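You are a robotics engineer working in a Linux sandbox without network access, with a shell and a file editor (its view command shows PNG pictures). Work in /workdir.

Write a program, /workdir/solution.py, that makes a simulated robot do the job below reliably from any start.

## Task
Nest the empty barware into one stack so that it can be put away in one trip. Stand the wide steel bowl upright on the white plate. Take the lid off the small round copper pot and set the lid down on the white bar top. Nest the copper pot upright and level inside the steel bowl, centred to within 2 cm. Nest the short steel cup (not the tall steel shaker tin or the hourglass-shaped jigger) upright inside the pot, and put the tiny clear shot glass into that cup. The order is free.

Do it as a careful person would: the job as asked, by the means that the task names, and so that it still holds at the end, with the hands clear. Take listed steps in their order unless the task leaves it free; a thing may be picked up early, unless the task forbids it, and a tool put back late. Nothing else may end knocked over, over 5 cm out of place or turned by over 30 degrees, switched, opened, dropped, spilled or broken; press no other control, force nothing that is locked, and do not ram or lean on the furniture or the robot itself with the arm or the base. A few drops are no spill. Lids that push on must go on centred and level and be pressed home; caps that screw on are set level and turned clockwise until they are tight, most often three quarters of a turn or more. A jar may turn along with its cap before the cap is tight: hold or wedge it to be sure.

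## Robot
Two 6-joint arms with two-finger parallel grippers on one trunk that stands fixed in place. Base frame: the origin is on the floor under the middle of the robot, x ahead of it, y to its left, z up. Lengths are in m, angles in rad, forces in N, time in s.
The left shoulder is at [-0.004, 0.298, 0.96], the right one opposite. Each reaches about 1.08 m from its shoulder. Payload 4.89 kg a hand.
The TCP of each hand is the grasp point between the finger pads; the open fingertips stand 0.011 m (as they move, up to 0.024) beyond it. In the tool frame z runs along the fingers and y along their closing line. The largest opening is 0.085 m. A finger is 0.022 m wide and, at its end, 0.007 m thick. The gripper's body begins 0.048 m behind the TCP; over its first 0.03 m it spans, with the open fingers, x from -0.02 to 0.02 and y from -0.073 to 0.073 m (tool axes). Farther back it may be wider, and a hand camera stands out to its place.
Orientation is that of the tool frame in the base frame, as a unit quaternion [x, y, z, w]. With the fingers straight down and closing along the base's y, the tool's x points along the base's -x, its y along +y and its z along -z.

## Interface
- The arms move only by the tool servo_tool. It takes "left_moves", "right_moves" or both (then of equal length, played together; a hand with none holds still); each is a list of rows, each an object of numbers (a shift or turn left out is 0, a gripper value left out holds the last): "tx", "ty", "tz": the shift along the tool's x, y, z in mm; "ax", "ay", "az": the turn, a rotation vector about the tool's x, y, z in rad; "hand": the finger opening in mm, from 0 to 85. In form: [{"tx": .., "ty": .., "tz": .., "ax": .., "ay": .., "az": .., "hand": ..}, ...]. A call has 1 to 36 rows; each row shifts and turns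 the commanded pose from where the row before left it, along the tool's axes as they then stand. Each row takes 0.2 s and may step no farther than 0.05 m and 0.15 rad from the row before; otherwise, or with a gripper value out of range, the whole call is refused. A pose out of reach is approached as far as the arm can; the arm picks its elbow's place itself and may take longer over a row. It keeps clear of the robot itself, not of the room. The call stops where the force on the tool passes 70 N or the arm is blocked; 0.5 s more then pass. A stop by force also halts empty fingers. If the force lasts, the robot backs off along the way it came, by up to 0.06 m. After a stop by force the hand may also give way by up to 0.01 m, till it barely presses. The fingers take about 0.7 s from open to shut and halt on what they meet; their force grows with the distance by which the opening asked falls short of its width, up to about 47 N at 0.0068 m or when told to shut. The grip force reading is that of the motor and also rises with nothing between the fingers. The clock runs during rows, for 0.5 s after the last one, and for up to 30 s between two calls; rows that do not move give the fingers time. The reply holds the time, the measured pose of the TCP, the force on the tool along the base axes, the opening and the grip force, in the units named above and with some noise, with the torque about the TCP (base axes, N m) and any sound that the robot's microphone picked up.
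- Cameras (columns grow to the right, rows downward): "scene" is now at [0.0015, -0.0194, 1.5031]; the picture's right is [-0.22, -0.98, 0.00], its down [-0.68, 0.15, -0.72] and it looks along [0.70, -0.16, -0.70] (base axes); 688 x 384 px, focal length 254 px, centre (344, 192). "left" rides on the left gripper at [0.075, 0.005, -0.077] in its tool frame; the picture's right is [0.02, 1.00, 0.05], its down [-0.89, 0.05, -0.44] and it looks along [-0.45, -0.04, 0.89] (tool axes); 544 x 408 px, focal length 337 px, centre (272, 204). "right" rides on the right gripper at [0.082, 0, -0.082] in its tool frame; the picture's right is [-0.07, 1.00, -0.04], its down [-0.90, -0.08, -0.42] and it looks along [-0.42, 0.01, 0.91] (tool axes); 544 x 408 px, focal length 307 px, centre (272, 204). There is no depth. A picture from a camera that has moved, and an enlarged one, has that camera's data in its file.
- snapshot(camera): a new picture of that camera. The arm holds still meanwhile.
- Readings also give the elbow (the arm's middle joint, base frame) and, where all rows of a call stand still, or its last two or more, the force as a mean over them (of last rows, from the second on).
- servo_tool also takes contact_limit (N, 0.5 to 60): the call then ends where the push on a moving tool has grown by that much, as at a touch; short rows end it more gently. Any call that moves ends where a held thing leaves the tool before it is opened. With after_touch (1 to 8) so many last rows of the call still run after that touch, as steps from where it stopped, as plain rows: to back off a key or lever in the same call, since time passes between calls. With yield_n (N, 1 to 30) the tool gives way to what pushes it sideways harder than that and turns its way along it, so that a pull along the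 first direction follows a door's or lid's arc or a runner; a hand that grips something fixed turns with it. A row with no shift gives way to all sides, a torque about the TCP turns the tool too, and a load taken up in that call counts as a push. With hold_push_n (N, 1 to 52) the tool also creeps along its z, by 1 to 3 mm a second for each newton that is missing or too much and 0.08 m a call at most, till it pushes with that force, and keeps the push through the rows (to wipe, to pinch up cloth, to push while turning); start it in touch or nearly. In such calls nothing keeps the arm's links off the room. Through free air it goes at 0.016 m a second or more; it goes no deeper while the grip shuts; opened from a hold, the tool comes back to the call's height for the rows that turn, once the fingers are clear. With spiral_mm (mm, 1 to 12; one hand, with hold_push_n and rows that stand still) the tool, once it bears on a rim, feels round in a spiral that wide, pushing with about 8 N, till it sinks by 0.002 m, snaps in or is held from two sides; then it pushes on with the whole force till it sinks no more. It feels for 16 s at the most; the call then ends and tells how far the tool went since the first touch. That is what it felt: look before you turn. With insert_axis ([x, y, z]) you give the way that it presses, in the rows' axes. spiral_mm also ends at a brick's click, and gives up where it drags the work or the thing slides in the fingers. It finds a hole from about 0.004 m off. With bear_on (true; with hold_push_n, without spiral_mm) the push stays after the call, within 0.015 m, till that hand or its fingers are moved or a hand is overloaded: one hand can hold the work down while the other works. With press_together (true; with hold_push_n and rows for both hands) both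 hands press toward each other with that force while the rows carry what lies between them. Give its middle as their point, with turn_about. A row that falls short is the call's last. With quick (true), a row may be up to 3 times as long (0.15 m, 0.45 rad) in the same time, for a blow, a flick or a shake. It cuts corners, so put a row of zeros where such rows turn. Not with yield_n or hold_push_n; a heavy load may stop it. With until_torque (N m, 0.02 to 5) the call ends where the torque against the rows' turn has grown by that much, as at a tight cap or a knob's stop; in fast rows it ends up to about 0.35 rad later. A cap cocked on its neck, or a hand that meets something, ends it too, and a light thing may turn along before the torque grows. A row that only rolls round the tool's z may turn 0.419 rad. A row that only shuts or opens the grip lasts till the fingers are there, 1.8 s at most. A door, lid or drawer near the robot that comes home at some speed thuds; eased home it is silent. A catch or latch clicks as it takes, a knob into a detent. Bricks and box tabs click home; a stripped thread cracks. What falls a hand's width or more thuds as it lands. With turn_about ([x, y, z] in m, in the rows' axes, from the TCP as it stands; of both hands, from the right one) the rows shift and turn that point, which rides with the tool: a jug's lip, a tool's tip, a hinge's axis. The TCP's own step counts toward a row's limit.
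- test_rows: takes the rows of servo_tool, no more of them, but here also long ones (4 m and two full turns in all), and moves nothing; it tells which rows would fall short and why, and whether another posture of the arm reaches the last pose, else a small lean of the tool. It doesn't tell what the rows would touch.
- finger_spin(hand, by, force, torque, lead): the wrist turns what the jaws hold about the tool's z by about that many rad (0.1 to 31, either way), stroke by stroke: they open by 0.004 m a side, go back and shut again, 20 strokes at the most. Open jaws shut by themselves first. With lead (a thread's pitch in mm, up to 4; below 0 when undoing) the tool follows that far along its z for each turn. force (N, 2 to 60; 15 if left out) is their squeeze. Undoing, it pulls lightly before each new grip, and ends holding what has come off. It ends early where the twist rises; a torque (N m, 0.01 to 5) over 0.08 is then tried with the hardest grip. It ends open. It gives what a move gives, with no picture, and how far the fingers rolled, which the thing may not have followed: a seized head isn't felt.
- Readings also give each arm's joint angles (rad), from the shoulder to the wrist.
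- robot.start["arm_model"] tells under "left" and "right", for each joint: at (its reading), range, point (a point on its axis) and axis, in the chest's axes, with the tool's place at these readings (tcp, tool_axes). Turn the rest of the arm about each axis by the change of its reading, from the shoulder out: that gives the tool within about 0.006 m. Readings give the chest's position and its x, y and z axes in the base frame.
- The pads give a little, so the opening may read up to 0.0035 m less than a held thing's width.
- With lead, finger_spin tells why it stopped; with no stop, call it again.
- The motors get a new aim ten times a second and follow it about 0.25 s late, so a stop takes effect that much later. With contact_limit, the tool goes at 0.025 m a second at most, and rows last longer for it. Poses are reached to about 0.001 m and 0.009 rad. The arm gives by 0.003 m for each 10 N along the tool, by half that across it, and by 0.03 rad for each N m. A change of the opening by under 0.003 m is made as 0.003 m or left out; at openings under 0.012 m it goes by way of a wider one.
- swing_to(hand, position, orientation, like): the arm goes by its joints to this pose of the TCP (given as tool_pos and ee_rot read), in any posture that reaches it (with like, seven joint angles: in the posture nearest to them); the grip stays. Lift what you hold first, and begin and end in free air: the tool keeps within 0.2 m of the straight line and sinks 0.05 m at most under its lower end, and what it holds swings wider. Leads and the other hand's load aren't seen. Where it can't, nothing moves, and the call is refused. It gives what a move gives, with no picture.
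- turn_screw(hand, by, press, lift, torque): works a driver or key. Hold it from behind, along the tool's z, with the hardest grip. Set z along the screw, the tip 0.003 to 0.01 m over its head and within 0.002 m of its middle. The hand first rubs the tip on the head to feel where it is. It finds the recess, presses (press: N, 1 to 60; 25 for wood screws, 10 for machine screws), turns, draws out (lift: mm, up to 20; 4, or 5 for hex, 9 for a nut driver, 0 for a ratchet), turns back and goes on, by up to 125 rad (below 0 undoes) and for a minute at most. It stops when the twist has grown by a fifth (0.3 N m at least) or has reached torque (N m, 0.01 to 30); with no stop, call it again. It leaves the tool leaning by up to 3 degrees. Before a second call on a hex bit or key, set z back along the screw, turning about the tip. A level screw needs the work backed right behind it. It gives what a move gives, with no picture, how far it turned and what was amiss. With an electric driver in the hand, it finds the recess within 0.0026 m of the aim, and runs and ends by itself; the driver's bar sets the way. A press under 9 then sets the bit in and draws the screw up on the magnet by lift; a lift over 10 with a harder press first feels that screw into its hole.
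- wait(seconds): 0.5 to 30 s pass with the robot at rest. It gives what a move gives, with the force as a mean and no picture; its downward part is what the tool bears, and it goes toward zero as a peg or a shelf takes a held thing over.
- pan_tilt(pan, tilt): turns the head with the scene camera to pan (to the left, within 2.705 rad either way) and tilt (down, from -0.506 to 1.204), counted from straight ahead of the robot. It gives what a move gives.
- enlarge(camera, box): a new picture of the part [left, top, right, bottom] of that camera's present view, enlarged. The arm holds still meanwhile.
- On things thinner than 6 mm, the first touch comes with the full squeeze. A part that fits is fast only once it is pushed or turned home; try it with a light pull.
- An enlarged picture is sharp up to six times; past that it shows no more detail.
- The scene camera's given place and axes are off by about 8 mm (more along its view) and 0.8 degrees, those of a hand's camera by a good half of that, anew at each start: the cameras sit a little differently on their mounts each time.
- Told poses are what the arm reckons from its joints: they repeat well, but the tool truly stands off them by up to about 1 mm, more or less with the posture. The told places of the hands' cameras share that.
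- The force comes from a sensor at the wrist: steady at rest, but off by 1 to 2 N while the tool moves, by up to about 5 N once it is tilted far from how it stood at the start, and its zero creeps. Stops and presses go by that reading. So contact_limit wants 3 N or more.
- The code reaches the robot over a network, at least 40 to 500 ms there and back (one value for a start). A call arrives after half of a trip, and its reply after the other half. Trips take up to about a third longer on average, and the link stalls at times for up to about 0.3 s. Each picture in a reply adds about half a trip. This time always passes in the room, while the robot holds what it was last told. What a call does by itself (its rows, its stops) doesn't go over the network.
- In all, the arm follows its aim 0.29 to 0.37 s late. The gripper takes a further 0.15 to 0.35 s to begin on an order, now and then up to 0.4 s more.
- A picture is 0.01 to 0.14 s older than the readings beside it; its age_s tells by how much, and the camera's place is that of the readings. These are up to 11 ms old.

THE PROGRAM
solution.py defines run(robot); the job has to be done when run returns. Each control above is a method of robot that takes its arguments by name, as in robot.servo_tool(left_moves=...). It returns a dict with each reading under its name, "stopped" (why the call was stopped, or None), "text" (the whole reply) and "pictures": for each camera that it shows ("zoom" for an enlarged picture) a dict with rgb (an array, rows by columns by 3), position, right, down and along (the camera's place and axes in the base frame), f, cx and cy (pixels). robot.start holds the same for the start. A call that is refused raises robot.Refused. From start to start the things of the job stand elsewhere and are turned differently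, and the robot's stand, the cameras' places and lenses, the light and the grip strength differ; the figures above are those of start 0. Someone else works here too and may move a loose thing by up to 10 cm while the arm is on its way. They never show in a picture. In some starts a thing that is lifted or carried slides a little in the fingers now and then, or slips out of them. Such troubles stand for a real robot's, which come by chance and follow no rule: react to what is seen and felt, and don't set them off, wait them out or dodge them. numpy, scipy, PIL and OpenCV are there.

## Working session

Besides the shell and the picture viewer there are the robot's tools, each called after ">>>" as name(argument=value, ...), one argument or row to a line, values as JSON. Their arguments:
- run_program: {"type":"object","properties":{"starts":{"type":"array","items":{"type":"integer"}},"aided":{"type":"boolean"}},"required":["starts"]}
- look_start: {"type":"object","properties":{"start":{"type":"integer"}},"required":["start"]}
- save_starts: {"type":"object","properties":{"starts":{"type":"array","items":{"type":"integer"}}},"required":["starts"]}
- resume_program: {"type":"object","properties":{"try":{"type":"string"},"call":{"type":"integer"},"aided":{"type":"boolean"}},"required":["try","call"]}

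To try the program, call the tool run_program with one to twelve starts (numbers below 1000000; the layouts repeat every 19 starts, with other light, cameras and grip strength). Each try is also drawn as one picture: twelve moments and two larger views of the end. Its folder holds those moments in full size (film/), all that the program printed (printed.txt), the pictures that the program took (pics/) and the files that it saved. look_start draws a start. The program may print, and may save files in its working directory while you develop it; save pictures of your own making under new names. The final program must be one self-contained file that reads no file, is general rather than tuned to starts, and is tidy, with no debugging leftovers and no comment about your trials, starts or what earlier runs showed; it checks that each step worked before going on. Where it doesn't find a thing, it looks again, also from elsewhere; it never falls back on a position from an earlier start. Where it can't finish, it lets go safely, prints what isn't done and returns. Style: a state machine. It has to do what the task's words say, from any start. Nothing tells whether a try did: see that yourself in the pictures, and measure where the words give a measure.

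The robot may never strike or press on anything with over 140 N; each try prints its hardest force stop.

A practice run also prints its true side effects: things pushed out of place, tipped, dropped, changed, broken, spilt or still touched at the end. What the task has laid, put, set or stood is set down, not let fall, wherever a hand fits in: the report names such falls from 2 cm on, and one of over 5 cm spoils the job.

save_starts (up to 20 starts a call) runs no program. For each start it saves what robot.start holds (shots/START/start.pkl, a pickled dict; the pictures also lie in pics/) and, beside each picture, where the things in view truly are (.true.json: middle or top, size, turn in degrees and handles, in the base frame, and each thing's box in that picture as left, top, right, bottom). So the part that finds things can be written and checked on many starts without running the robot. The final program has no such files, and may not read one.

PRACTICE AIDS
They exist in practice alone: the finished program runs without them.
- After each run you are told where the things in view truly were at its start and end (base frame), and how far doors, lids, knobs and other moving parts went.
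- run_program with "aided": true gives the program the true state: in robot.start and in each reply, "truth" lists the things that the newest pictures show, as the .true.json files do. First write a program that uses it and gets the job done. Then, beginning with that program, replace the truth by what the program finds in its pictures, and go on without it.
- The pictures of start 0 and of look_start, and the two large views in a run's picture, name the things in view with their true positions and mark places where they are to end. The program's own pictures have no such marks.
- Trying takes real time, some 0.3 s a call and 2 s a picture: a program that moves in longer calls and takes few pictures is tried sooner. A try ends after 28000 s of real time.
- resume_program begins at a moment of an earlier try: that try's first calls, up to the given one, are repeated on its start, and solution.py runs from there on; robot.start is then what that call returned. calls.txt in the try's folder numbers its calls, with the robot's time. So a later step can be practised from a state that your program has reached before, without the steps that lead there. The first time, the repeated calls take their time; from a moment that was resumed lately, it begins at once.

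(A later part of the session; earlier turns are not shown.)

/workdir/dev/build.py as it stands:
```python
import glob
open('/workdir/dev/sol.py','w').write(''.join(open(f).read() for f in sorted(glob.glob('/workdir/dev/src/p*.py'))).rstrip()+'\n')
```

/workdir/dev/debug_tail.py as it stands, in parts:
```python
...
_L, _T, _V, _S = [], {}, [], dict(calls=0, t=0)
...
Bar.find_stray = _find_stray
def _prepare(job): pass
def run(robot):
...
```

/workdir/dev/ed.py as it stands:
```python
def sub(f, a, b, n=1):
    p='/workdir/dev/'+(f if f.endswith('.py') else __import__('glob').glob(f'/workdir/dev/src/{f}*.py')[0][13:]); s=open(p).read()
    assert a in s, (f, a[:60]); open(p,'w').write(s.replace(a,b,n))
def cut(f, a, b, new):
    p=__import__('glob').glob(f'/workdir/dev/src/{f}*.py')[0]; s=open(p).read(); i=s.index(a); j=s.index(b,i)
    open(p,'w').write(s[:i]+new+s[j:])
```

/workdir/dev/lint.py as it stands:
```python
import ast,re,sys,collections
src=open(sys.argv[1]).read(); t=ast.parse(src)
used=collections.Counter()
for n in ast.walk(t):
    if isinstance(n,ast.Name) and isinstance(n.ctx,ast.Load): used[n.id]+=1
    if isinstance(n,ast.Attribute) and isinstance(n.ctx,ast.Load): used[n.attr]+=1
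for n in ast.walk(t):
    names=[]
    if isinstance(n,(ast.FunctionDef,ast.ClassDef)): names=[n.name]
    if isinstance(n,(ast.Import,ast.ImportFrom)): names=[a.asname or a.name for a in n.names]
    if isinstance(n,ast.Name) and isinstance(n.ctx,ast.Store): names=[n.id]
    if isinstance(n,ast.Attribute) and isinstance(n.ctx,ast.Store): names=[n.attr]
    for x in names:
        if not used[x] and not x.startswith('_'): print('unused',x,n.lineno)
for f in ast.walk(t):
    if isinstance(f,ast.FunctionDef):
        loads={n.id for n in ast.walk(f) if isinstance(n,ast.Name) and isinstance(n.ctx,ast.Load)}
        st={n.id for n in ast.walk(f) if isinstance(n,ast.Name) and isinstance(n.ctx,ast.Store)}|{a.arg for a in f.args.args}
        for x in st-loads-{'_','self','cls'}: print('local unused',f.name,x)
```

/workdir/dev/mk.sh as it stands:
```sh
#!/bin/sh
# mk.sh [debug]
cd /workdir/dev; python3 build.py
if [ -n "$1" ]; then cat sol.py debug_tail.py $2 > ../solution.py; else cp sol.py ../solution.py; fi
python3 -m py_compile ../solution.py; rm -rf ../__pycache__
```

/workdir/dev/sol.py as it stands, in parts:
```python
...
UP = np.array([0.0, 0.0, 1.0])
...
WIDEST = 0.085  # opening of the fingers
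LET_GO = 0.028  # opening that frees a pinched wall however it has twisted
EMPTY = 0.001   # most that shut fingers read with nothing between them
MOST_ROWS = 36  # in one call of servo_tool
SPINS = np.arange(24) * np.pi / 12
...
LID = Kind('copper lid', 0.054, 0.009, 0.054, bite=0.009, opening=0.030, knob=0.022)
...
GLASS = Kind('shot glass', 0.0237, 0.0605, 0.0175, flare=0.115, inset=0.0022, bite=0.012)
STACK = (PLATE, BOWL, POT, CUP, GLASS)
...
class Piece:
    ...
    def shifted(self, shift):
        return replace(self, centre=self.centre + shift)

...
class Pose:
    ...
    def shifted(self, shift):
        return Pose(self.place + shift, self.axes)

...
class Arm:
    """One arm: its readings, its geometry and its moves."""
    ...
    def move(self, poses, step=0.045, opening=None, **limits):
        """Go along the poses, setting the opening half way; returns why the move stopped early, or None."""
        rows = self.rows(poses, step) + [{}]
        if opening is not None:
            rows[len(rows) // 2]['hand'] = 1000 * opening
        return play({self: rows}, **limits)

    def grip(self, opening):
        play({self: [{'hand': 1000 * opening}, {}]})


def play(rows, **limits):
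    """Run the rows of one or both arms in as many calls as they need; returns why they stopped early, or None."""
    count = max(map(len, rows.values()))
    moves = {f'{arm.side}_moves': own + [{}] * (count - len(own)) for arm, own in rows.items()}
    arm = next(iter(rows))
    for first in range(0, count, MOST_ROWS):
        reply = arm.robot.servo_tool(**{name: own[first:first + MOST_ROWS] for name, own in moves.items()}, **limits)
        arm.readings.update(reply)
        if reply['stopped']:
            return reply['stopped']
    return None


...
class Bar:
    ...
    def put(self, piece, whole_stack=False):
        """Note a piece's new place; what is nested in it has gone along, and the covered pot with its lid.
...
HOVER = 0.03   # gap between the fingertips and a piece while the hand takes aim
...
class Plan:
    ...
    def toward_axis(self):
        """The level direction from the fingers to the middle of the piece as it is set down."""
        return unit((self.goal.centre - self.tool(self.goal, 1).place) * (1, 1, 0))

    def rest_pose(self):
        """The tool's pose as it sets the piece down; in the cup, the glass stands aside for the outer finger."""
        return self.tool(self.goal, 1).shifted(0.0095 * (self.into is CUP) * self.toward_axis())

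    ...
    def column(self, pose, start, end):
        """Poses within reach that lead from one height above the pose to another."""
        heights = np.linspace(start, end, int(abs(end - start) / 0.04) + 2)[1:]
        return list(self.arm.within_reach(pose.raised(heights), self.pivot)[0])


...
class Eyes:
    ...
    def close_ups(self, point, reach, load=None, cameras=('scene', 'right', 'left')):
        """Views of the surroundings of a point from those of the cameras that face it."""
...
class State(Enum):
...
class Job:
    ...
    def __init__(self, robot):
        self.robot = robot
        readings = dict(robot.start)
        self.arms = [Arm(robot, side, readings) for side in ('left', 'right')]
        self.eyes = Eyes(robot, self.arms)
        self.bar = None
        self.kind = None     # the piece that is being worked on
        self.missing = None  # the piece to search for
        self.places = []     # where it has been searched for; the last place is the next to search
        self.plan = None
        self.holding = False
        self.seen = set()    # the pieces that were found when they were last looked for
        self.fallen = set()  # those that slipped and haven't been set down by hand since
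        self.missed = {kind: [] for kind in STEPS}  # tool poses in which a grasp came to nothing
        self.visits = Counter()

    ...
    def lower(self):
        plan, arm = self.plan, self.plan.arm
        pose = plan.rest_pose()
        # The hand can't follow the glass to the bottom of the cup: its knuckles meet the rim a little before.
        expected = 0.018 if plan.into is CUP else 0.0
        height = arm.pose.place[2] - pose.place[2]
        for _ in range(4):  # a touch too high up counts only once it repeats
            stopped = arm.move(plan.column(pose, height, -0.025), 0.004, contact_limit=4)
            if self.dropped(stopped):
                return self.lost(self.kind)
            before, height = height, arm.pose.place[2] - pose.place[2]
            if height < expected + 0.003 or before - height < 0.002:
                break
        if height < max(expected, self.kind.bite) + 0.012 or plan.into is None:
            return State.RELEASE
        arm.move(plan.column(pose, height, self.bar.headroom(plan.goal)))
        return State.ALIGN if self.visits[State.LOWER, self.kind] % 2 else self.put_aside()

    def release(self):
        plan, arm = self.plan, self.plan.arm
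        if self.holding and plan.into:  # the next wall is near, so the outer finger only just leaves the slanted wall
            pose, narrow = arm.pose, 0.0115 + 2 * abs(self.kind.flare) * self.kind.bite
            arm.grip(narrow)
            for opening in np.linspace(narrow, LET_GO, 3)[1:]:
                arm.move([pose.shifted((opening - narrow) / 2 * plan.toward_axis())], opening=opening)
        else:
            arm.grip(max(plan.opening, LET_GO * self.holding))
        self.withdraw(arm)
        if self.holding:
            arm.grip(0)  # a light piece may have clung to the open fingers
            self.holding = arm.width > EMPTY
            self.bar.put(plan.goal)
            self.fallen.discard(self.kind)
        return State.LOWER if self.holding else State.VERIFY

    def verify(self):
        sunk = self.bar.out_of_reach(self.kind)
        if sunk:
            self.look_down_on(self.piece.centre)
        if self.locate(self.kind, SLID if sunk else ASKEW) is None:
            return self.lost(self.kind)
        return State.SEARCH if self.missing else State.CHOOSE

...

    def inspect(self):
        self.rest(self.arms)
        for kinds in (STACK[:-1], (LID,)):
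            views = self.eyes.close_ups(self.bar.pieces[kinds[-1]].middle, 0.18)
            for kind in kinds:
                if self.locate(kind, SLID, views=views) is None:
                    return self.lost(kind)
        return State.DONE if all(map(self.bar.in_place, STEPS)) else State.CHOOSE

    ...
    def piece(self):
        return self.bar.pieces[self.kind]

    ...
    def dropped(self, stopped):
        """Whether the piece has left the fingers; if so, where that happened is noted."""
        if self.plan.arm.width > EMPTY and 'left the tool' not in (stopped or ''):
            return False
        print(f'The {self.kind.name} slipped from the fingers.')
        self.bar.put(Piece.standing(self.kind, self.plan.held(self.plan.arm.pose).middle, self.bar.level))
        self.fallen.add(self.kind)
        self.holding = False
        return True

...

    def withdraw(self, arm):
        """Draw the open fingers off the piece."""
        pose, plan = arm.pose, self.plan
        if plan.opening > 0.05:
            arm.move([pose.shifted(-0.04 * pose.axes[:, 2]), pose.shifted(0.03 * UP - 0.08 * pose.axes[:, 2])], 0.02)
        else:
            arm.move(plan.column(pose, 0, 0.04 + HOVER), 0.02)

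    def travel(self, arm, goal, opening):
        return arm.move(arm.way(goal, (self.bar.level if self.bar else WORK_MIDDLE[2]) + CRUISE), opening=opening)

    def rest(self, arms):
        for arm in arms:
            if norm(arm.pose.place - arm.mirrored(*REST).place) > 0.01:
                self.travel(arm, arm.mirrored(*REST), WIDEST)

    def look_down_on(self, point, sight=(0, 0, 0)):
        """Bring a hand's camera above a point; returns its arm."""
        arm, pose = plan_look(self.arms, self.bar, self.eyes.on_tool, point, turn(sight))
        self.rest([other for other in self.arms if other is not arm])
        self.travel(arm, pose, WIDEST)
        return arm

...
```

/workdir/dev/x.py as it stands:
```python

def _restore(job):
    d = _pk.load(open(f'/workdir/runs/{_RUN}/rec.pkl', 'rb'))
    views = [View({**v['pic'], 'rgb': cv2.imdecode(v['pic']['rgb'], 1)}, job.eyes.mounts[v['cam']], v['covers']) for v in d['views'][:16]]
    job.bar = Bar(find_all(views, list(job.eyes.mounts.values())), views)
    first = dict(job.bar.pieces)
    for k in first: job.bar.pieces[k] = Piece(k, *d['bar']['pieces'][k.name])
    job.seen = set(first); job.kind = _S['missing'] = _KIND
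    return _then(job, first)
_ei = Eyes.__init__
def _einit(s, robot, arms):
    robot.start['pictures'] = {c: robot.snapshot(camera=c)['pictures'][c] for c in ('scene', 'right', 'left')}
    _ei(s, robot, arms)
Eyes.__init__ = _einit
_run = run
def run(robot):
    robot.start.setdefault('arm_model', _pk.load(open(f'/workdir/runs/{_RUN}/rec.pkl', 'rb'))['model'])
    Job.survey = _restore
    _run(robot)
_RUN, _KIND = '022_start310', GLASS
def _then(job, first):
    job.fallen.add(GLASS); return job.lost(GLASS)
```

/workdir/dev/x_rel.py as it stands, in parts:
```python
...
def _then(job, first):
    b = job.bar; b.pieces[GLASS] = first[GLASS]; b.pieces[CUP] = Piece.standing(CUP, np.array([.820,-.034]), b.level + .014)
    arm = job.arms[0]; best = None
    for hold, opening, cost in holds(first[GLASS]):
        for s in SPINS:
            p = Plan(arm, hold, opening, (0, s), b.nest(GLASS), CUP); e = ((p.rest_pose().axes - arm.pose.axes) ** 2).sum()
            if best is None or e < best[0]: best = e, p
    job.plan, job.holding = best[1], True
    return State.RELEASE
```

>>> resume_program(
  try="022_start310",
  call=121,
  aided=true,
)

```text
start 310: the program ran to its end; ended at 369 s after 87 calls; force stops 0; side effects: none; picture: runs/028_start310/film.png
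truly, at the start (base frame, m): steel ice bowl middle [0.796, -0.282, 0.954], turned -89.0 degrees; side plate middle [0.736, 0.081, 0.918], turned 153.0 degrees; copper lid middle [0.633, 0.375, 0.991], turned -132.0 degrees; white bar top top [0.885, -0.138, 0.908], turned -92.0 degrees; copper pot middle [0.633, 0.375, 0.944], turned -132.0 degrees; steel julep cup middle [0.609, -0.238, 0.962], turned 120.0 degrees; shot glass middle [0.819, 0.262, 0.938], turned 164.0 degrees
truly, at the end (base frame, m): steel ice bowl middle [0.738, 0.08, 0.96], turned -61.0 degrees; side plate middle [0.738, 0.08, 0.918], turned 154.0 degrees; copper lid middle [0.66, 0.55, 0.924], turned -102.0 degrees; white bar top top [0.885, -0.138, 0.908], turned -92.0 degrees; copper pot middle [0.74, 0.079, 0.955], turned -143.0 degrees; ice bowl top [0.738, 0.08, 0.919], turned -61.0 degrees; steel julep cup middle [0.737, 0.072, 0.977], turned 124.0 degrees; copper pot top [0.74, 0.079, 0.923], turned -143.0 degrees; shot glass middle [0.737, 0.07, 0.957], turned 138.0 degrees
The shot glass slipped from the fingers.
The barware is nested.
```

```bash
cd /workdir/dev && cut -c1-150 $(ls -d ../runs/* | tail -1)/log.txt | head -34
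```

```text
3 t162 SEARCH cpu31 v16 -> CHOOSE err [-0.2 0.9 -1.6] tilt 82/83
     stray 0.60 0.79 0.76 0.00 0.70 = 0.85
19 t226 CHOOSE c2.1 shot glass left spins [0.0 5.2] lean 0.78 goal [0.780 0.310 0.969] into None
19 t226 APPROACH
20 t232 AIM
     locate shot glass v26 1.5 s0.82 r0.00 l0.79 err [-0.0 1.1 -1.1] tilt 80/83
23 t232 GRASP w 45.6 off [-1.0 1.0 0.8]
25 t240 CARRY
     ! stopped in row 8 (left hand): the held thing left the tool; the commanded pose is now the measured one
26 t242 SEARCH cpu26 v29 -> CHOOSE err [0.3 0.4 -2.1] tilt 82/83
     stray 0.70 0.75 0.69 0.00 0.61 = 0.76
42 t295 CHOOSE c3.2 shot glass left spins [0.0 5.8] lean 0.56 goal [0.750 0.370 0.969] into None
42 t295 APPROACH
44 t306 AIM
     locate shot glass v39 2.6 s0.85 r0.00 l0.84 err [-0.1 -0.2 -0.3] tilt 81/83
47 t306 GRASP w 47.6 off [-0.6 0.9 0.3]
49 t313 CARRY w 47.6 off [0.2 -0.0 26.2] held err [0.2 0.0 0.8] tilt 0/2
50 t319 ALIGN
50 t319 LOWER w 47.6 off [0.4 -0.3 1.1] held err [-0.5 0.7 0.8] tilt 0/2 foot 1
51 t321 RELEASE
54 t327 VERIFY
     locate shot glass v42 3.1 s1.00 r0.00 l1.00 err [1.6 -0.5 -0.9] tilt 2/0
57 t327 CHOOSE c0.0 shot glass left spins [3.1 2.9] lean 0.00 goal [0.740 0.078 0.987] into steel cup
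57 t327 APPROACH
58 t333 AIM
     locate shot glass v45 1.5 s1.00 r0.00 l1.00 err [0.1 -0.3 -0.8] tilt 2/0
61 t333 GRASP w 6.0 off [-0.0 -0.4 -0.0]
66 t338 CARRY w 6.0 off [0.1 0.7 130.8] held err [0.8 -0.4 -1.6] tilt 0/1
67 t342 ALIGN
     locate steel cup v51 0.7 s0.98 r0.85 l0.97 err [0.7 -0.3 -0.8] tilt 1/0
70 t342 LOWER w 6.0 off [-0.8 -0.2 16.9] held err [1.2 -0.7 -1.3] tilt 0/2 foot 37
71 t350 RELEASE
76 t358 VERIFY
     locate shot glass v54 9.2 s0.41 r0.42 l1.00 err [0.2 -0.7 -0.3] tilt 0/0
```

```bash
cd /workdir/dev && cp x_rel.py x.py; cat >> x.py <<'E'
_mv = Arm.move
def _move(s, poses, step=0.045, opening=None, **k):
    if opening and _S['state'] == 'release' and _S['job'].visits[State.RELEASE, GLASS] == 1: return None
    return _mv(s, poses, step, opening, **k)
Arm.move = _move
E
./mk.sh debug x.py
```

```text
(no output)
```

>>> resume_program(
  try="022_start308",
  call=126,
  aided=true,
)

```text
start 308: the program ran to its end; ended at 195 s after 17 calls; force stops 0; side effects: none; picture: runs/029_start308/film.png
truly, at the start (base frame, m): steel ice bowl middle [1.013, -0.421, 0.952], turned -112.0 degrees; side plate middle [0.821, -0.032, 0.917], turned -86.0 degrees; copper lid middle [0.713, 0.319, 0.99], turned 150.0 degrees; white bar top top [0.967, -0.149, 0.907], turned -91.0 degrees; copper pot middle [0.713, 0.319, 0.943], turned 150.0 degrees; steel julep cup middle [0.651, -0.252, 0.961], turned 56.0 degrees; shot glass middle [0.889, 0.206, 0.937], turned -62.0 degrees
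truly, at the end (base frame, m): steel ice bowl middle [0.821, -0.035, 0.961], turned -130.0 degrees; side plate middle [0.821, -0.032, 0.917], turned -85.0 degrees; copper lid middle [0.721, 0.16, 0.923], turned 134.0 degrees; white bar top top [0.967, -0.149, 0.907], turned -91.0 degrees; copper pot middle [0.821, -0.034, 0.955], turned 121.0 degrees; steel julep cup middle [0.822, -0.026, 0.977], turned 29.0 degrees; shot glass middle [0.824, -0.018, 0.957], turned -31.0 degrees
The barware is nested.
```

```bash
cd /workdir/dev && cut -c1-170 $(ls -d ../runs/* | tail -1)/log.txt | head -8; ./mk.sh debug
```

```text
3 t174 RELEASE
6 t185 VERIFY
     locate shot glass v16 16.9 s0.29 r0.34 l0.98 err [-0.2 0.4 1.9] tilt 0/2
10 t189 CHOOSE
10 t189 INSPECT
     locate white plate v19 1.4 s0.70 r0.66 l0.76 err [-1.1 1.0 2.5] tilt 0/0
     locate steel bowl v19 0.7 s0.99 r1.00 l0.96 err [-1.1 0.4 2.3] tilt 2/2
     locate copper pot v19 2.0 s0.68 r0.68 l0.66 err [-0.4 1.8 2.5] tilt 1/2
```

```bash
cat > /workdir/solution.py <<'E'
def run(robot):
    def note(tag, r):
        p = robot.snapshot(camera='left')
        t = p.get('truth') or []
        t = t.get('things', []) if isinstance(t, dict) else t
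        print(tag, r.get('left_tool_pos'), r.get('left_width'), r.get('left_contact_force'), r.get('left_mean force'), r.get('heard'), [(x['name'][:8], x['centre'], x['tilt']) for x in t if x['name'] in ('shot glass',)])
    note('open', robot.servo_tool(left_moves=[{'hand': 14.26}, {}]))
    note('up', robot.servo_tool(left_moves=[{'tz': -17}] * 4 + [{}] * 3))
    note('shut', robot.servo_tool(left_moves=[{'hand': 0}, {}]))
    note('wait', robot.wait(seconds=1))
E
```

```text
(no output)
```

>>> resume_program(
  try="022_start308",
  call=126,
  aided=true,
)

```text
start 308: the program ran to its end; ended at 182 s after 8 calls; force stops 0; side effects: none; picture: runs/030_start308/film.png
truly, at the start (base frame, m): steel ice bowl middle [1.013, -0.421, 0.952], turned -112.0 degrees; side plate middle [0.821, -0.032, 0.917], turned -86.0 degrees; copper lid middle [0.713, 0.319, 0.99], turned 150.0 degrees; white bar top top [0.967, -0.149, 0.907], turned -91.0 degrees; copper pot middle [0.713, 0.319, 0.943], turned 150.0 degrees; steel julep cup middle [0.651, -0.252, 0.961], turned 56.0 degrees; shot glass middle [0.889, 0.206, 0.937], turned -62.0 degrees
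truly, at the end (base frame, m): steel ice bowl middle [0.821, -0.036, 0.961], turned -130.0 degrees; side plate middle [0.821, -0.032, 0.917], turned -85.0 degrees; copper lid middle [0.721, 0.16, 0.923], turned 134.0 degrees; white bar top top [0.967, -0.149, 0.907], turned -91.0 degrees; copper pot middle [0.821, -0.035, 0.955], turned 120.0 degrees; steel julep cup middle [0.82, -0.027, 0.977], turned 27.0 degrees; shot glass middle [0.824, -0.026, 0.957], turned -35.0 degrees; stemmed cocktail glass middle [1.132, -0.134, 0.981], turned -118.0 degrees; steel jigger middle [1.052, 0.233, 0.989], turned -91.0 degrees; mixing glass middle [1.132, 0.122, 0.999], turned -91.0 degrees; steel shaker tin middle [1.112, -0.244, 0.995], turned -78.0 degrees; wooden serving board middle [1.144, 0.134, 0.917], turned -91.0 degrees
open [0.8104, -0.0245, 1.0175] 0.0143 [0.5, -0.3, 1.0] [0.55, -0.16, 0.81] None [('shot gla', [0.821, -0.042, 0.968], 7)]
up [0.8048, -0.0192, 1.0844] 0.0143 [0.3, -0.5, -1.8] [0.07, -0.47, -1.51] None [('shot gla', [0.816, -0.037, 1.034], 7)]
shut [0.8048, -0.0192, 1.0846] 0.0 [0.0, -0.4, -0.2] [0.1, -0.57, -0.24] None [('shot gla', [0.824, -0.026, 0.957], 2)]
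wait [0.8048, -0.0192, 1.0847] 0.0 [0.1, -0.5, -0.4] [0.04, -0.5, -0.22] None [('shot gla', [0.824, -0.026, 0.957], 2)]
```

```bash
cd /workdir/dev && python3 - <<'E'
from ed import sub, cut
cut('p6','    def release(self):','    def verify(self):','''    def release(self):
        plan, arm = self.plan, self.plan.arm
        pose = arm.pose
        self.let_go()
        if self.holding:
            if plan.into and arm.load() > self.load - 0.4:  # a light piece may cling to the open fingers
                arm.move([pose], 0.004, contact_limit=4)
                self.let_go()
            self.bar.put(plan.goal)
            self.fallen.discard(self.kind)
            self.holding = False
        return State.VERIFY

''')
cut('p6','    def withdraw(self, arm):','    def travel(self','''    def let_go(self):
        """Open the fingers and draw them off the piece."""
        plan, arm = self.plan, self.plan.arm
        pose = arm.pose
        if self.holding and plan.into:  # the next wall is near, so the outer finger only just leaves the slanted wall
            narrow = 0.0115 + 2 * abs(self.kind.flare) * self.kind.bite
            arm.grip(narrow)
            for opening in np.linspace(narrow, LET_GO, 3)[1:]:
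                arm.move([pose.shifted((opening - narrow) / 2 * plan.toward_axis())], opening=opening)
        else:
            arm.grip(max(plan.opening, LET_GO * self.holding))
        if plan.opening > 0.05:
            arm.move([pose.shifted(-0.04 * pose.axes[:, 2]), pose.shifted(0.03 * UP - 0.08 * pose.axes[:, 2])], 0.02)
        else:
            arm.move(plan.column(arm.pose, 0, 0.04 + HOVER), 0.02)

''')
sub('p6',"if self.plan.arm.width > EMPTY and","if self.plan.arm.width > 0.001 and")
sub('p1',"EMPTY = 0.001   # most that shut fingers read with nothing between them\n","")
sub('p6',"""        pose = plan.rest_pose()
        # The hand""","""        pose, self.load = plan.rest_pose(), arm.load()
        # The hand""")
sub('p6',"""        self.holding = False
        self.seen = set() ""","""        self.holding = False
        self.load = 0.0      # on the wrist before the piece was lowered
        self.seen = set() """)
sub('p2',"""    def grip(self, opening):
        play({self: [{'hand': 1000 * opening}, {}]})
""","""    def grip(self, opening):
        play({self: [{'hand': 1000 * opening}, {}]})

    def load(self):
        \"\"\"The downward force on the tool at rest.\"\"\"
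        play({self: [{}] * 3})
        return -self.readings[f'{self.side}_mean force'][2]
""")
sub('debug_tail.py',"def _prepare(job): pass","""_al = Arm.load
def _load(s):
    w = _al(s)
    if _S['state'] == 'release': _L.append(f"     weight {_S['job'].kind.name} {_S['job'].load - w:.2f}")
    return w
Arm.load = _load
def _prepare(job): pass""")
sub('x_rel.py',"    return State.RELEASE","    job.load = 1.51\n    return State.RELEASE")
E
cp x_rel.py x.py; cat >> x.py <<'E'
_mv = Arm.move; _C = [0]
def _move(s, poses, step=0.045, opening=None, **k):
    if opening and _S['state'] == 'release':
        _C[0] += 1
        if _C[0] <= _SKIP: return None
    r = _mv(s, poses, step, opening, **k)
    if _S['state'] == 'release':
        s.robot.snapshot(camera='left'); _L.append(f"     z {s.pose.place[2]:.3f} w {s.width} glass {_T['shot glass']['centre']} {_T['shot glass']['tilt']}")
    return r
Arm.move = _move
E
cp x.py x_cling.py; echo "_SKIP = 2" >> x.py; ./mk.sh debug x.py
```

```text
(no output)
```

>>> resume_program(
  try="022_start308",
  call=126,
  aided=true,
)

```text
start 308: the program ran to its end; ended at 205 s after 27 calls; force stops 0; side effects: none; picture: runs/031_start308/film.png
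truly, at the start (base frame, m): steel ice bowl middle [1.013, -0.421, 0.952], turned -112.0 degrees; side plate middle [0.821, -0.032, 0.917], turned -86.0 degrees; copper lid middle [0.713, 0.319, 0.99], turned 150.0 degrees; white bar top top [0.967, -0.149, 0.907], turned -91.0 degrees; copper pot middle [0.713, 0.319, 0.943], turned 150.0 degrees; steel julep cup middle [0.651, -0.252, 0.961], turned 56.0 degrees; shot glass middle [0.889, 0.206, 0.937], turned -62.0 degrees
truly, at the end (base frame, m): steel ice bowl middle [0.821, -0.035, 0.961], turned -130.0 degrees; side plate middle [0.821, -0.032, 0.917], turned -85.0 degrees; copper lid middle [0.721, 0.16, 0.923], turned 134.0 degrees; white bar top top [0.967, -0.149, 0.907], turned -91.0 degrees; copper pot middle [0.821, -0.035, 0.955], turned 120.0 degrees; steel julep cup middle [0.814, -0.032, 0.977], turned 24.0 degrees; shot glass middle [0.81, -0.024, 0.957], turned -113.0 degrees
The barware is nested.
```

```bash
cd /workdir/dev && cut -c1-170 $(ls -d ../runs/* | tail -1)/log.txt | head -10; (cat x_cling.py; echo "_SKIP = 0") > x.py; ./mk.sh debug x.py
```

```text
3 t174 RELEASE
     z 1.087 w 0.014 glass [0.821, -0.042, 1.037] 7
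     weight shot glass -0.51
     z 1.019 w 0.014 glass [0.821, -0.042, 0.969] 7
     z 1.018 w 0.0207 glass [0.823, -0.045, 0.968] 8
     z 1.018 w 0.028 glass [0.81, -0.024, 0.957] 2
     z 1.087 w 0.028 glass [0.81, -0.024, 0.957] 2
16 t195 VERIFY
     locate shot glass v16 14.8 s0.21 r0.45 l0.98 err [-0.3 0.7 1.7] tilt 0/2
20 t199 CHOOSE
```

>>> resume_program(
  try="022_start308",
  call=126,
  aided=true,
)

```text
start 308: the program ran to its end; ended at 198 s after 22 calls; force stops 0; side effects: none; picture: runs/032_start308/film.png
truly, at the start (base frame, m): steel ice bowl middle [1.013, -0.421, 0.952], turned -112.0 degrees; side plate middle [0.821, -0.032, 0.917], turned -86.0 degrees; copper lid middle [0.713, 0.319, 0.99], turned 150.0 degrees; white bar top top [0.967, -0.149, 0.907], turned -91.0 degrees; copper pot middle [0.713, 0.319, 0.943], turned 150.0 degrees; steel julep cup middle [0.651, -0.252, 0.961], turned 56.0 degrees; shot glass middle [0.889, 0.206, 0.937], turned -62.0 degrees
truly, at the end (base frame, m): steel ice bowl middle [0.821, -0.035, 0.961], turned -130.0 degrees; side plate middle [0.821, -0.032, 0.917], turned -85.0 degrees; copper lid middle [0.721, 0.16, 0.923], turned 134.0 degrees; white bar top top [0.967, -0.149, 0.907], turned -91.0 degrees; copper pot middle [0.821, -0.035, 0.955], turned 120.0 degrees; steel julep cup middle [0.815, -0.031, 0.977], turned 28.0 degrees; shot glass middle [0.809, -0.024, 0.957], turned -97.0 degrees
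The barware is nested.
```

```bash
cd /workdir/dev && cut -c1-170 $(ls -d ../runs/* | tail -1)/log.txt | head -8; ./mk.sh debug
```

```text
3 t174 RELEASE
     z 1.017 w 0.0213 glass [0.823, -0.045, 0.967] 8
     z 1.018 w 0.028 glass [0.812, -0.032, 0.959] 6
     z 1.087 w 0.028 glass [0.809, -0.024, 0.957] 2
     weight shot glass 0.95
11 t187 VERIFY
     locate shot glass v16 15.9 s0.06 r0.26 l0.96 err [-1.5 -0.2 1.6] tilt 0/2
15 t191 CHOOSE
```

>>> run_program(
  starts=[312,313,314,315,316,317,318,319,320,321,322,323],
)

```text
start 312: the program ran to its end; ended at 272 s after 155 calls; force stops 0; side effects: none; picture: runs/033_start312/film.png
truly, at the start (base frame, m): steel ice bowl middle [0.867, -0.48, 0.942], turned 119.0 degrees; side plate middle [0.805, -0.006, 0.907], turned -95.0 degrees; copper lid middle [0.816, 0.248, 0.979], turned 38.0 degrees; white bar top top [0.938, -0.132, 0.897], turned -90.0 degrees; copper pot middle [0.816, 0.248, 0.933], turned 38.0 degrees; steel julep cup middle [0.665, -0.235, 0.951], turned 24.0 degrees; shot glass middle [0.752, 0.378, 0.927], turned 10.0 degrees; mint amaro bottle cap middle [0.65, -0.431, 1.173], turned -68.0 degrees; mint amaro bottle middle [0.65, -0.431, 1.042], turned -68.0 degrees; blackcurrant liqueur bottle cap middle [0.823, -0.291, 1.187], turned -166.0 degrees
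truly, at the end (base frame, m): steel ice bowl middle [0.807, -0.007, 0.948], turned 98.0 degrees; side plate middle [0.807, -0.007, 0.907], turned -95.0 degrees; copper lid middle [0.692, 0.16, 0.912], turned 26.0 degrees; white bar top top [0.938, -0.132, 0.897], turned -90.0 degrees; copper pot middle [0.806, -0.006, 0.943], turned 50.0 degrees; ice bowl top [0.807, -0.007, 0.907], turned 98.0 degrees; steel julep cup middle [0.806, -0.004, 0.965], turned 69.0 degrees; copper pot top [0.806, -0.006, 0.911], turned 50.0 degrees; shot glass middle [0.815, -0.005, 0.945], turned -28.0 degrees; mint amaro bottle cap middle [0.65, -0.431, 1.173], turned -68.0 degrees; blackcurrant liqueur bottle cap middle [0.823, -0.291, 1.187], turned -166.0 degrees
The shot glass slipped from the fingers.
The barware is nested.

start 313: the program ran to its end; ended at 210 s after 148 calls; force stops 0; side effects: none; picture: runs/033_start313/film.png
truly, at the start (base frame, m): steel ice bowl middle [0.983, -0.253, 0.938], turned -176.0 degrees; side plate middle [0.749, -0.04, 0.903], turned 31.0 degrees; copper lid middle [0.733, 0.296, 0.975], turned 40.0 degrees; white bar top top [0.956, -0.183, 0.893], turned -93.0 degrees; copper pot middle [0.733, 0.296, 0.929], turned 40.0 degrees; steel julep cup middle [0.638, -0.3, 0.947], turned 64.0 degrees; shot glass middle [0.662, 0.119, 0.923], turned -173.0 degrees
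truly, at the end (base frame, m): steel ice bowl middle [0.749, -0.041, 0.945], turned 138.0 degrees; side plate middle [0.749, -0.041, 0.903], turned 31.0 degrees; copper lid middle [0.751, 0.489, 0.908], turned 55.0 degrees; white bar top top [0.956, -0.183, 0.893], turned -93.0 degrees; copper pot middle [0.751, -0.04, 0.939], turned 25.0 degrees; ice bowl top [0.749, -0.041, 0.903], turned 138.0 degrees; steel julep cup middle [0.753, -0.033, 0.961], turned 80.0 degrees; copper pot top [0.751, -0.04, 0.907], turned 25.0 degrees; shot glass middle [0.757, -0.028, 0.941], turned -178.0 degrees; apricot brandy bottle stopper middle [0.661, -0.503, 1.083], turned -33.0 degrees
The barware is nested.

start 314: the program ran to its end; ended at 238 s after 148 calls; force stops 0; side effects: none; picture: runs/033_start314/film.png
truly, at the start (base frame, m): steel ice bowl middle [0.771, -0.326, 0.955], turned 100.0 degrees; side plate middle [0.785, -0.048, 0.919], turned -121.0 degrees; copper lid middle [0.839, 0.221, 0.992], turned -95.0 degrees; white bar top top [0.91, -0.188, 0.91], turned -95.0 degrees; copper pot middle [0.839, 0.221, 0.945], turned -95.0 degrees; steel julep cup middle [0.605, -0.142, 0.963], turned -117.0 degrees; shot glass middle [0.624, 0.277, 0.939], turned -135.0 degrees
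truly, at the end (base frame, m): steel ice bowl middle [0.784, -0.049, 0.961], turned 113.0 degrees; side plate middle [0.784, -0.049, 0.919], turned -121.0 degrees; copper lid middle [0.81, 0.4, 0.925], turned -125.0 degrees; white bar top top [0.91, -0.188, 0.91], turned -95.0 degrees; copper pot middle [0.783, -0.048, 0.956], turned -95.0 degrees; ice bowl top [0.784, -0.049, 0.92], turned 113.0 degrees; steel julep cup middle [0.781, -0.042, 0.978], turned -116.0 degrees; copper pot top [0.783, -0.049, 0.924], turned -95.0 degrees; shot glass middle [0.779, -0.046, 0.958], turned -116.0 degrees; coffee liqueur bottle stopper middle [0.636, -0.538, 1.14], turned -4.0 degrees
The barware is nested.

start 315: the program ran to its end; ended at 237 s after 148 calls; force stops 0; side effects: none; picture: runs/033_start315/film.png
truly, at the start (base frame, m): steel ice bowl middle [0.735, -0.355, 0.954], turned -13.0 degrees; side plate middle [0.797, 0.009, 0.919], turned 28.0 degrees; copper lid middle [0.631, 0.203, 0.991], turned 94.0 degrees; white bar top top [0.916, -0.173, 0.909], turned -95.0 degrees; copper pot middle [0.631, 0.203, 0.945], turned 94.0 degrees; steel julep cup middle [0.694, -0.188, 0.963], turned 29.0 degrees; shot glass middle [0.79, 0.307, 0.939], turned 14.0 degrees
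truly, at the end (base frame, m): steel ice bowl middle [0.797, 0.009, 0.961], turned 4.0 degrees; side plate middle [0.797, 0.009, 0.919], turned 28.0 degrees; copper lid middle [0.75, 0.671, 0.924], turned 124.0 degrees; white bar top top [0.916, -0.173, 0.909], turned -95.0 degrees; copper pot middle [0.798, 0.009, 0.955], turned 95.0 degrees; steel julep cup middle [0.797, 0.004, 0.977], turned 5.0 degrees; shot glass middle [0.803, -0.004, 0.957], turned -47.0 degrees; rested tequila bottle stopper middle [0.687, 0.483, 1.23], turned -44.0 degrees
The barware is nested.

start 316: the program ran to its end; ended at 239 s after 148 calls; force stops 0; side effects: none; picture: runs/033_start316/film.png
truly, at the start (base frame, m): steel ice bowl middle [0.932, -0.264, 0.936], turned 89.0 degrees; side plate middle [0.731, 0.093, 0.901], turned 10.0 degrees; copper lid middle [0.772, 0.412, 0.973], turned 174.0 degrees; white bar top top [0.978, 0.002, 0.891], turned -85.0 degrees; copper pot middle [0.772, 0.412, 0.927], turned 174.0 degrees; steel julep cup middle [0.689, -0.227, 0.945], turned 107.0 degrees; shot glass middle [0.653, 0.437, 0.921], turned 58.0 degrees
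truly, at the end (base frame, m): steel ice bowl middle [0.732, 0.093, 0.942], turned 117.0 degrees; side plate middle [0.732, 0.093, 0.901], turned 9.0 degrees; copper lid middle [0.72, 0.579, 0.906], turned -171.0 degrees; white bar top top [0.978, 0.002, 0.891], turned -85.0 degrees; copper pot middle [0.732, 0.094, 0.937], turned 161.0 degrees; ice bowl top [0.732, 0.093, 0.901], turned 117.0 degrees; steel julep cup middle [0.73, 0.092, 0.959], turned 109.0 degrees; copper pot top [0.732, 0.094, 0.905], turned 161.0 degrees; shot glass middle [0.726, 0.089, 0.939], turned 32.0 degrees
The barware is nested.

start 317: the program ran to its end; ended at 229 s after 160 calls; force stops 0; side effects: none; picture: runs/033_start317/film.png
truly, at the start (base frame, m): steel ice bowl middle [0.703, -0.371, 0.938], turned 72.0 degrees; side plate middle [0.744, 0.069, 0.903], turned -80.0 degrees; copper lid middle [0.781, 0.33, 0.975], turned -64.0 degrees; white bar top top [0.892, -0.074, 0.893], turned -87.0 degrees; copper pot middle [0.781, 0.33, 0.929], turned -64.0 degrees; ice bowl top [0.703, -0.371, 0.897], turned 72.0 degrees; steel julep cup middle [0.74, -0.119, 0.947], turned -174.0 degrees; shot glass middle [0.576, 0.102, 0.923], turned -79.0 degrees
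truly, at the end (base frame, m): steel ice bowl middle [0.745, 0.07, 0.944], turned 101.0 degrees; side plate middle [0.745, 0.07, 0.903], turned -80.0 degrees; copper lid middle [0.689, 0.491, 0.908], turned -18.0 degrees; white bar top top [0.892, -0.074, 0.893], turned -87.0 degrees; copper pot middle [0.747, 0.068, 0.939], turned -65.0 degrees; ice bowl top [0.745, 0.07, 0.903], turned 101.0 degrees; steel julep cup middle [0.747, 0.067, 0.961], turned -138.0 degrees; copper pot top [0.747, 0.068, 0.907], turned -65.0 degrees; shot glass middle [0.748, 0.077, 0.941], turned -72.0 degrees; malt whiskey bottle stopper middle [0.689, -0.635, 1.132], turned -23.0 degrees
The barware is nested.

start 318: the program ran to its end; ended at 204 s after 147 calls; force stops 0; side effects: none; picture: runs/033_start318/film.png
truly, at the start (base frame, m): steel ice bowl middle [0.932, -0.266, 0.935], turned 102.0 degrees; side plate middle [0.848, -0.034, 0.9], turned 72.0 degrees; copper lid middle [0.737, 0.244, 0.972], turned -108.0 degrees; white bar top top [0.964, -0.181, 0.89], turned -93.0 degrees; copper pot middle [0.737, 0.244, 0.926], turned -108.0 degrees; steel julep cup middle [0.646, -0.339, 0.944], turned 47.0 degrees; shot glass middle [0.647, 0.013, 0.92], turned -97.0 degrees
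truly, at the end (base frame, m): steel ice bowl middle [0.85, -0.032, 0.941], turned 85.0 degrees; side plate middle [0.85, -0.032, 0.9], turned 73.0 degrees; copper lid middle [0.84, 0.4, 0.905], turned -108.0 degrees; white bar top top [0.964, -0.181, 0.89], turned -93.0 degrees; copper pot middle [0.853, -0.031, 0.936], turned -105.0 degrees; ice bowl top [0.85, -0.032, 0.9], turned 85.0 degrees; steel julep cup middle [0.847, -0.034, 0.958], turned 38.0 degrees; copper pot top [0.853, -0.031, 0.904], turned -105.0 degrees
The barware is nested.

start 319: the program ran to its end; ended at 300 s after 212 calls; force stops 0; side effects: none; picture: runs/033_start319/film.png
truly, at the start (base frame, m): steel ice bowl middle [0.918, -0.405, 0.952], turned -61.0 degrees; side plate middle [0.808, 0.019, 0.916], turned -87.0 degrees; copper lid middle [0.727, 0.369, 0.989], turned 134.0 degrees; white bar top top [0.972, -0.128, 0.906], turned -91.0 degrees; copper pot middle [0.727, 0.369, 0.942], turned 134.0 degrees; steel julep cup middle [0.673, -0.158, 0.96], turned 89.0 degrees; shot glass middle [0.896, 0.151, 0.936], turned -120.0 degrees
truly, at the end (base frame, m): steel ice bowl middle [0.808, 0.019, 0.958], turned -56.0 degrees; side plate middle [0.808, 0.019, 0.916], turned -87.0 degrees; copper lid middle [0.872, 0.491, 0.922], turned 137.0 degrees; white bar top top [0.972, -0.128, 0.906], turned -91.0 degrees; copper pot middle [0.809, 0.028, 0.953], turned 143.0 degrees; ice bowl top [0.808, 0.019, 0.917], turned -56.0 degrees; steel julep cup middle [0.81, 0.028, 0.975], turned 89.0 degrees; copper pot top [0.809, 0.028, 0.921], turned 143.0 degrees; shot glass middle [0.817, 0.035, 0.955], turned -154.0 degrees
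The steel bowl slipped from the fingers.
The steel bowl slipped from the fingers.
The copper lid slipped from the fingers.
The copper pot slipped from the fingers.
The barware is nested.

start 320: the program ran to its end; ended at 284 s after 151 calls; force stops 0; side effects: none; picture: runs/033_start320/film.png
truly, at the start (base frame, m): steel ice bowl middle [0.656, -0.44, 0.954], turned 60.0 degrees; side plate middle [0.79, -0.023, 0.919], turned -88.0 degrees; copper lid middle [0.776, 0.362, 0.991], turned 98.0 degrees; white bar top top [0.945, -0.153, 0.909], turned -92.0 degrees; copper pot middle [0.776, 0.362, 0.945], turned 98.0 degrees; steel julep cup middle [0.719, -0.184, 0.963], turned -39.0 degrees; shot glass middle [0.658, 0.058, 0.939], turned -175.0 degrees; blackcurrant liqueur bottle cap middle [0.88, 0.186, 1.199], turned 79.0 degrees
truly, at the end (base frame, m): steel ice bowl middle [0.79, -0.023, 0.96], turned 102.0 degrees; side plate middle [0.79, -0.023, 0.919], turned -88.0 degrees; copper lid middle [0.751, 0.55, 0.924], turned 99.0 degrees; white bar top top [0.945, -0.153, 0.909], turned -92.0 degrees; copper pot middle [0.79, -0.024, 0.955], turned 97.0 degrees; ice bowl top [0.79, -0.023, 0.919], turned 102.0 degrees; steel julep cup middle [0.783, -0.021, 0.977], turned -31.0 degrees; copper pot top [0.79, -0.024, 0.923], turned 97.0 degrees; shot glass middle [0.785, -0.024, 0.957], turned -166.0 degrees; rested tequila bottle stopper middle [0.847, -0.311, 1.23], turned 92.0 degrees
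The barware is nested.

start 321: the program ran to its end; ended at 321 s after 195 calls; force stops 0; side effects: none; picture: runs/033_start321/film.png
truly, at the start (base frame, m): steel ice bowl middle [0.811, -0.453, 0.935], turned 85.0 degrees; side plate middle [0.77, -0.05, 0.9], turned 179.0 degrees; copper lid middle [0.8, 0.313, 0.973], turned -104.0 degrees; white bar top top [0.96, -0.189, 0.89], turned -94.0 degrees; copper pot middle [0.8, 0.313, 0.926], turned -104.0 degrees; steel julep cup middle [0.651, -0.345, 0.944], turned 174.0 degrees; copper pot top [0.8, 0.313, 0.894], turned -104.0 degrees; shot glass middle [0.757, 0.187, 0.92], turned -115.0 degrees
truly, at the end (base frame, m): steel ice bowl middle [0.769, -0.05, 0.942], turned 111.0 degrees; side plate middle [0.769, -0.05, 0.9], turned -180.0 degrees; copper lid middle [0.871, 0.13, 0.906], turned -119.0 degrees; white bar top top [0.96, -0.189, 0.89], turned -94.0 degrees; copper pot middle [0.773, -0.049, 0.937], turned -103.0 degrees; ice bowl top [0.769, -0.05, 0.901], turned 111.0 degrees; steel julep cup middle [0.771, -0.042, 0.959], turned -169.0 degrees; copper pot top [0.773, -0.05, 0.905], turned -103.0 degrees; shot glass middle [0.77, -0.039, 0.939], turned 157.0 degrees
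The shot glass slipped from the fingers.
The barware is nested.

start 322: the program ran to its end; ended at 208 s after 141 calls; force stops 0; side effects: none; picture: runs/033_start322/film.png
truly, at the start (base frame, m): steel ice bowl middle [0.944, -0.283, 0.949], turned -96.0 degrees; side plate middle [0.699, 0.097, 0.914], turned 14.0 degrees; copper lid middle [0.65, 0.323, 0.986], turned -19.0 degrees; white bar top top [0.889, 0.002, 0.904], turned -83.0 degrees; copper pot middle [0.65, 0.323, 0.94], turned -19.0 degrees; steel julep cup middle [0.667, -0.132, 0.958], turned -25.0 degrees; shot glass middle [0.676, 0.441, 0.934], turned 94.0 degrees; black rum bottle cap middle [0.746, 0.592, 1.149], turned 145.0 degrees
truly, at the end (base frame, m): steel ice bowl middle [0.697, 0.095, 0.955], turned -100.0 degrees; side plate middle [0.697, 0.095, 0.914], turned 15.0 degrees; copper lid middle [0.571, 0.581, 0.919], turned -4.0 degrees; white bar top top [0.889, 0.002, 0.904], turned -83.0 degrees; copper pot middle [0.696, 0.091, 0.95], turned -32.0 degrees; ice bowl top [0.697, 0.095, 0.914], turned -100.0 degrees; steel julep cup middle [0.692, 0.089, 0.972], turned -9.0 degrees; copper pot top [0.696, 0.091, 0.918], turned -32.0 degrees; shot glass middle [0.697, 0.081, 0.952], turned 92.0 degrees; black rum bottle cap middle [0.746, 0.592, 1.149], turned 145.0 degrees
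The barware is nested.

start 323: the program ran to its end; ended at 224 s after 145 calls; force stops 0; side effects: none; picture: runs/033_start323/film.png
truly, at the start (base frame, m): steel ice bowl middle [0.764, -0.332, 0.944], turned 94.0 degrees; side plate middle [0.743, -0.055, 0.908], turned -87.0 degrees; copper lid middle [0.798, 0.171, 0.981], turned -32.0 degrees; white bar top top [0.875, -0.206, 0.898], turned -96.0 degrees; copper pot middle [0.798, 0.171, 0.934], turned -32.0 degrees; steel julep cup middle [0.571, -0.267, 0.952], turned -45.0 degrees; shot glass middle [0.621, 0.084, 0.928], turned 25.0 degrees; orange curacao bottle middle [0.635, 0.236, 1.022], turned 164.0 degrees
truly, at the end (base frame, m): steel ice bowl middle [0.743, -0.055, 0.95], turned 155.0 degrees; side plate middle [0.743, -0.055, 0.908], turned -87.0 degrees; copper lid middle [0.869, -0.26, 0.914], turned -62.0 degrees; white bar top top [0.875, -0.206, 0.898], turned -96.0 degrees; copper pot middle [0.746, -0.052, 0.945], turned -44.0 degrees; ice bowl top [0.743, -0.055, 0.909], turned 155.0 degrees; steel julep cup middle [0.748, -0.055, 0.967], turned -30.0 degrees; copper pot top [0.746, -0.052, 0.913], turned -44.0 degrees; shot glass middle [0.75, -0.065, 0.947], turned 54.0 degrees; orange curacao bottle cap middle [0.635, 0.236, 1.14], turned 164.0 degrees; walnut amaro bottle cap middle [0.746, -0.54, 1.19], turned -169.0 degrees
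The barware is nested.
```

```bash
cd /workdir/dev && n=$(ls -d ../runs/* | tail -1 | sed 's/.*runs.//;s/_.*//'); echo $n; python3 sm.py $n; for k in bowl pot cup glass; do grep -h "weight.*$k" ../runs/${n}_*/log.txt | awk '{print $NF}' | sort -n | tr '\n' ' '; echo; done
```

```text
033
312 e0.0 | bowl r low4.5 | lid l c4.6 | pot l | cup r | glass l ! heard: thud SLIP18 SEARCH(13) ev1.17
313 e0.0 | bowl r | lid l | pot l | cup r | glass l low16.6 cup~5.6
314 e0.0 | bowl r | lid l | pot l | cup r | glass l low17.1 cup~5.4
315 e0.0 | bowl r | lid l c7.4 | pot l | cup r | glass l low20.4 cup~7.0
316 e0.0 | bowl r | lid l | pot l | cup r | glass l low16.8 weak:potv70=0.34
317 e0.0 | bowl r | lid l | pot l | cup r cup~None SEARCH(1) ev2.42 | cup r | glass l low15.5
318 e0.0 | bowl r | lid l | pot l | cup r | glass r low17.6 cup~8.5
319 e0.0 | bowl r SLIP7 SEARCH(1) ev1.99 | bowl r SLIP5 SEARCH(0) ev1.98 | bowl r | lid l SLIP4 SEARCH(3) ev1.97 | lid l grasp(w12.4,z-3.7) low-3.8 | pot l SLIP5 SEARCH(0) ev1.96 | pot l low4.6 | cup l | glass l low17.6 pot~7.3
320 e0.0 | bowl r bowl~61.6 | bowl r | lid l | pot l | cup r | glass r low17.5 cup~7.1
321 e0.0 | bowl r bowl~None SEARCH(0) ev1.71 | bowl r | lid l c4.9 grasp(w12.9,z-3.8) low-3.9 | pot l | cup r | glass l SLIP7 SEARCH(83) ev1.05 | glass>aside l grasp(w47.9,z0.7) | glass l low15.2 cup~5.3
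322 e0.0 | bowl r | lid l c4.6 | pot l | cup l | glass l low17.2 weak:potv70=0.24
323 e0.0 | bowl r | lid r c11.0 | pot r c15.1 | cup r | glass r low16.9 cup~5.2
1.54 1.58 2.09 2.17 2.27 2.44 2.51 2.94 3.01 3.83 4.90 7.42 
0.80 1.11 1.22 1.33 1.80 2.03 2.70 2.78 3.06 3.43 4.34 5.72 
0.40 0.84 1.14 1.26 1.34 1.38 1.64 1.83 1.88 1.90 2.16 2.39 
-0.23 -0.12 -0.04 -0.04 0.22 0.27 0.28 0.35 0.79 1.18 1.75 
```

```bash
cd /workdir/dev && python3 - <<'E'
from ed import sub, cut
cut('p6','    def release(self):','    def verify(self):','''    def release(self):
        plan, arm = self.plan, self.plan.arm
        if self.holding and plan.into:  # the next wall is near, so the outer finger only just leaves the slanted wall
            pose, narrow = arm.pose, 0.0115 + 2 * abs(self.kind.flare) * self.kind.bite
            arm.grip(narrow)
            for opening in np.linspace(narrow, LET_GO, 4)[1:]:
                arm.move([pose.shifted((opening - narrow) / 2 * plan.toward_axis())], opening=opening)
        else:
            arm.grip(max(plan.opening, LET_GO * self.holding))
        if self.holding:
            self.bar.put(plan.goal)
            self.fallen.discard(self.kind)
            self.holding = False
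        self.withdraw(arm)
        return State.VERIFY

''')
cut('p6','    def let_go(self):','    def travel(self','''    def withdraw(self, arm):
        """Draw the open fingers off the piece."""
        pose, plan = arm.pose, self.plan
        if plan.opening > 0.05:
            arm.move([pose.shifted(-0.04 * pose.axes[:, 2]), pose.shifted(0.03 * UP - 0.08 * pose.axes[:, 2])], 0.02)
        else:
            arm.move(plan.column(pose, 0, 0.04 + HOVER), 0.02)

''')
sub('p6',"pose, self.load = plan.rest_pose(), arm.load()","pose = plan.rest_pose()")
sub('p6',"        self.load = 0.0      # on the wrist before the piece was lowered\n","")
cut('p2',"\n    def load(self):","\n\ndef play(","")
sub('p1',"LET_GO = 0.028  # opening that frees a pinched wall however it has twisted","LET_GO = 0.032  # opening that frees a pinched wall however it has twisted")
cut('p6','    def inspect(self):','            for kind in kinds:','''    def inspect(self):
        stack = self.bar.pieces[GLASS].centre
        views = self.eyes.close_ups(stack, 0.125, cameras=[self.look_down_on(stack).side])
        self.rest(self.arms)
        for kinds in (STACK[:-1], (LID,)):
            views += self.eyes.close_ups(self.bar.pieces[kinds[-1]].middle, 0.18)
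''')
s=open('debug_tail.py').read(); i=s.index('_al = Arm.load'); j=s.index('def _prepare'); open('debug_tail.py','w').write(s[:i]+s[j:])
E
(cat x_cling.py; echo "_SKIP = 0") > x.py; ./mk.sh debug x.py; python3 lint.py sol.py | grep -v "choose\|approach\|aim\|grasp\|align\|verify\|sweep\|inspect\|give_up"; grep -n -A8 "def grip" sol.py
```

```text
304:    def grip(self, opening):
305-        play({self: [{'hand': 1000 * opening}, {}]})
306-
307-
308-def play(rows, **limits):
309-    """Run the rows of one or both arms in as many calls as they need; returns why they stopped early, or None."""
310-    count = max(map(len, rows.values()))
311-    moves = {f'{arm.side}_moves': own + [{}] * (count - len(own)) for arm, own in rows.items()}
312-    arm = next(iter(rows))
```

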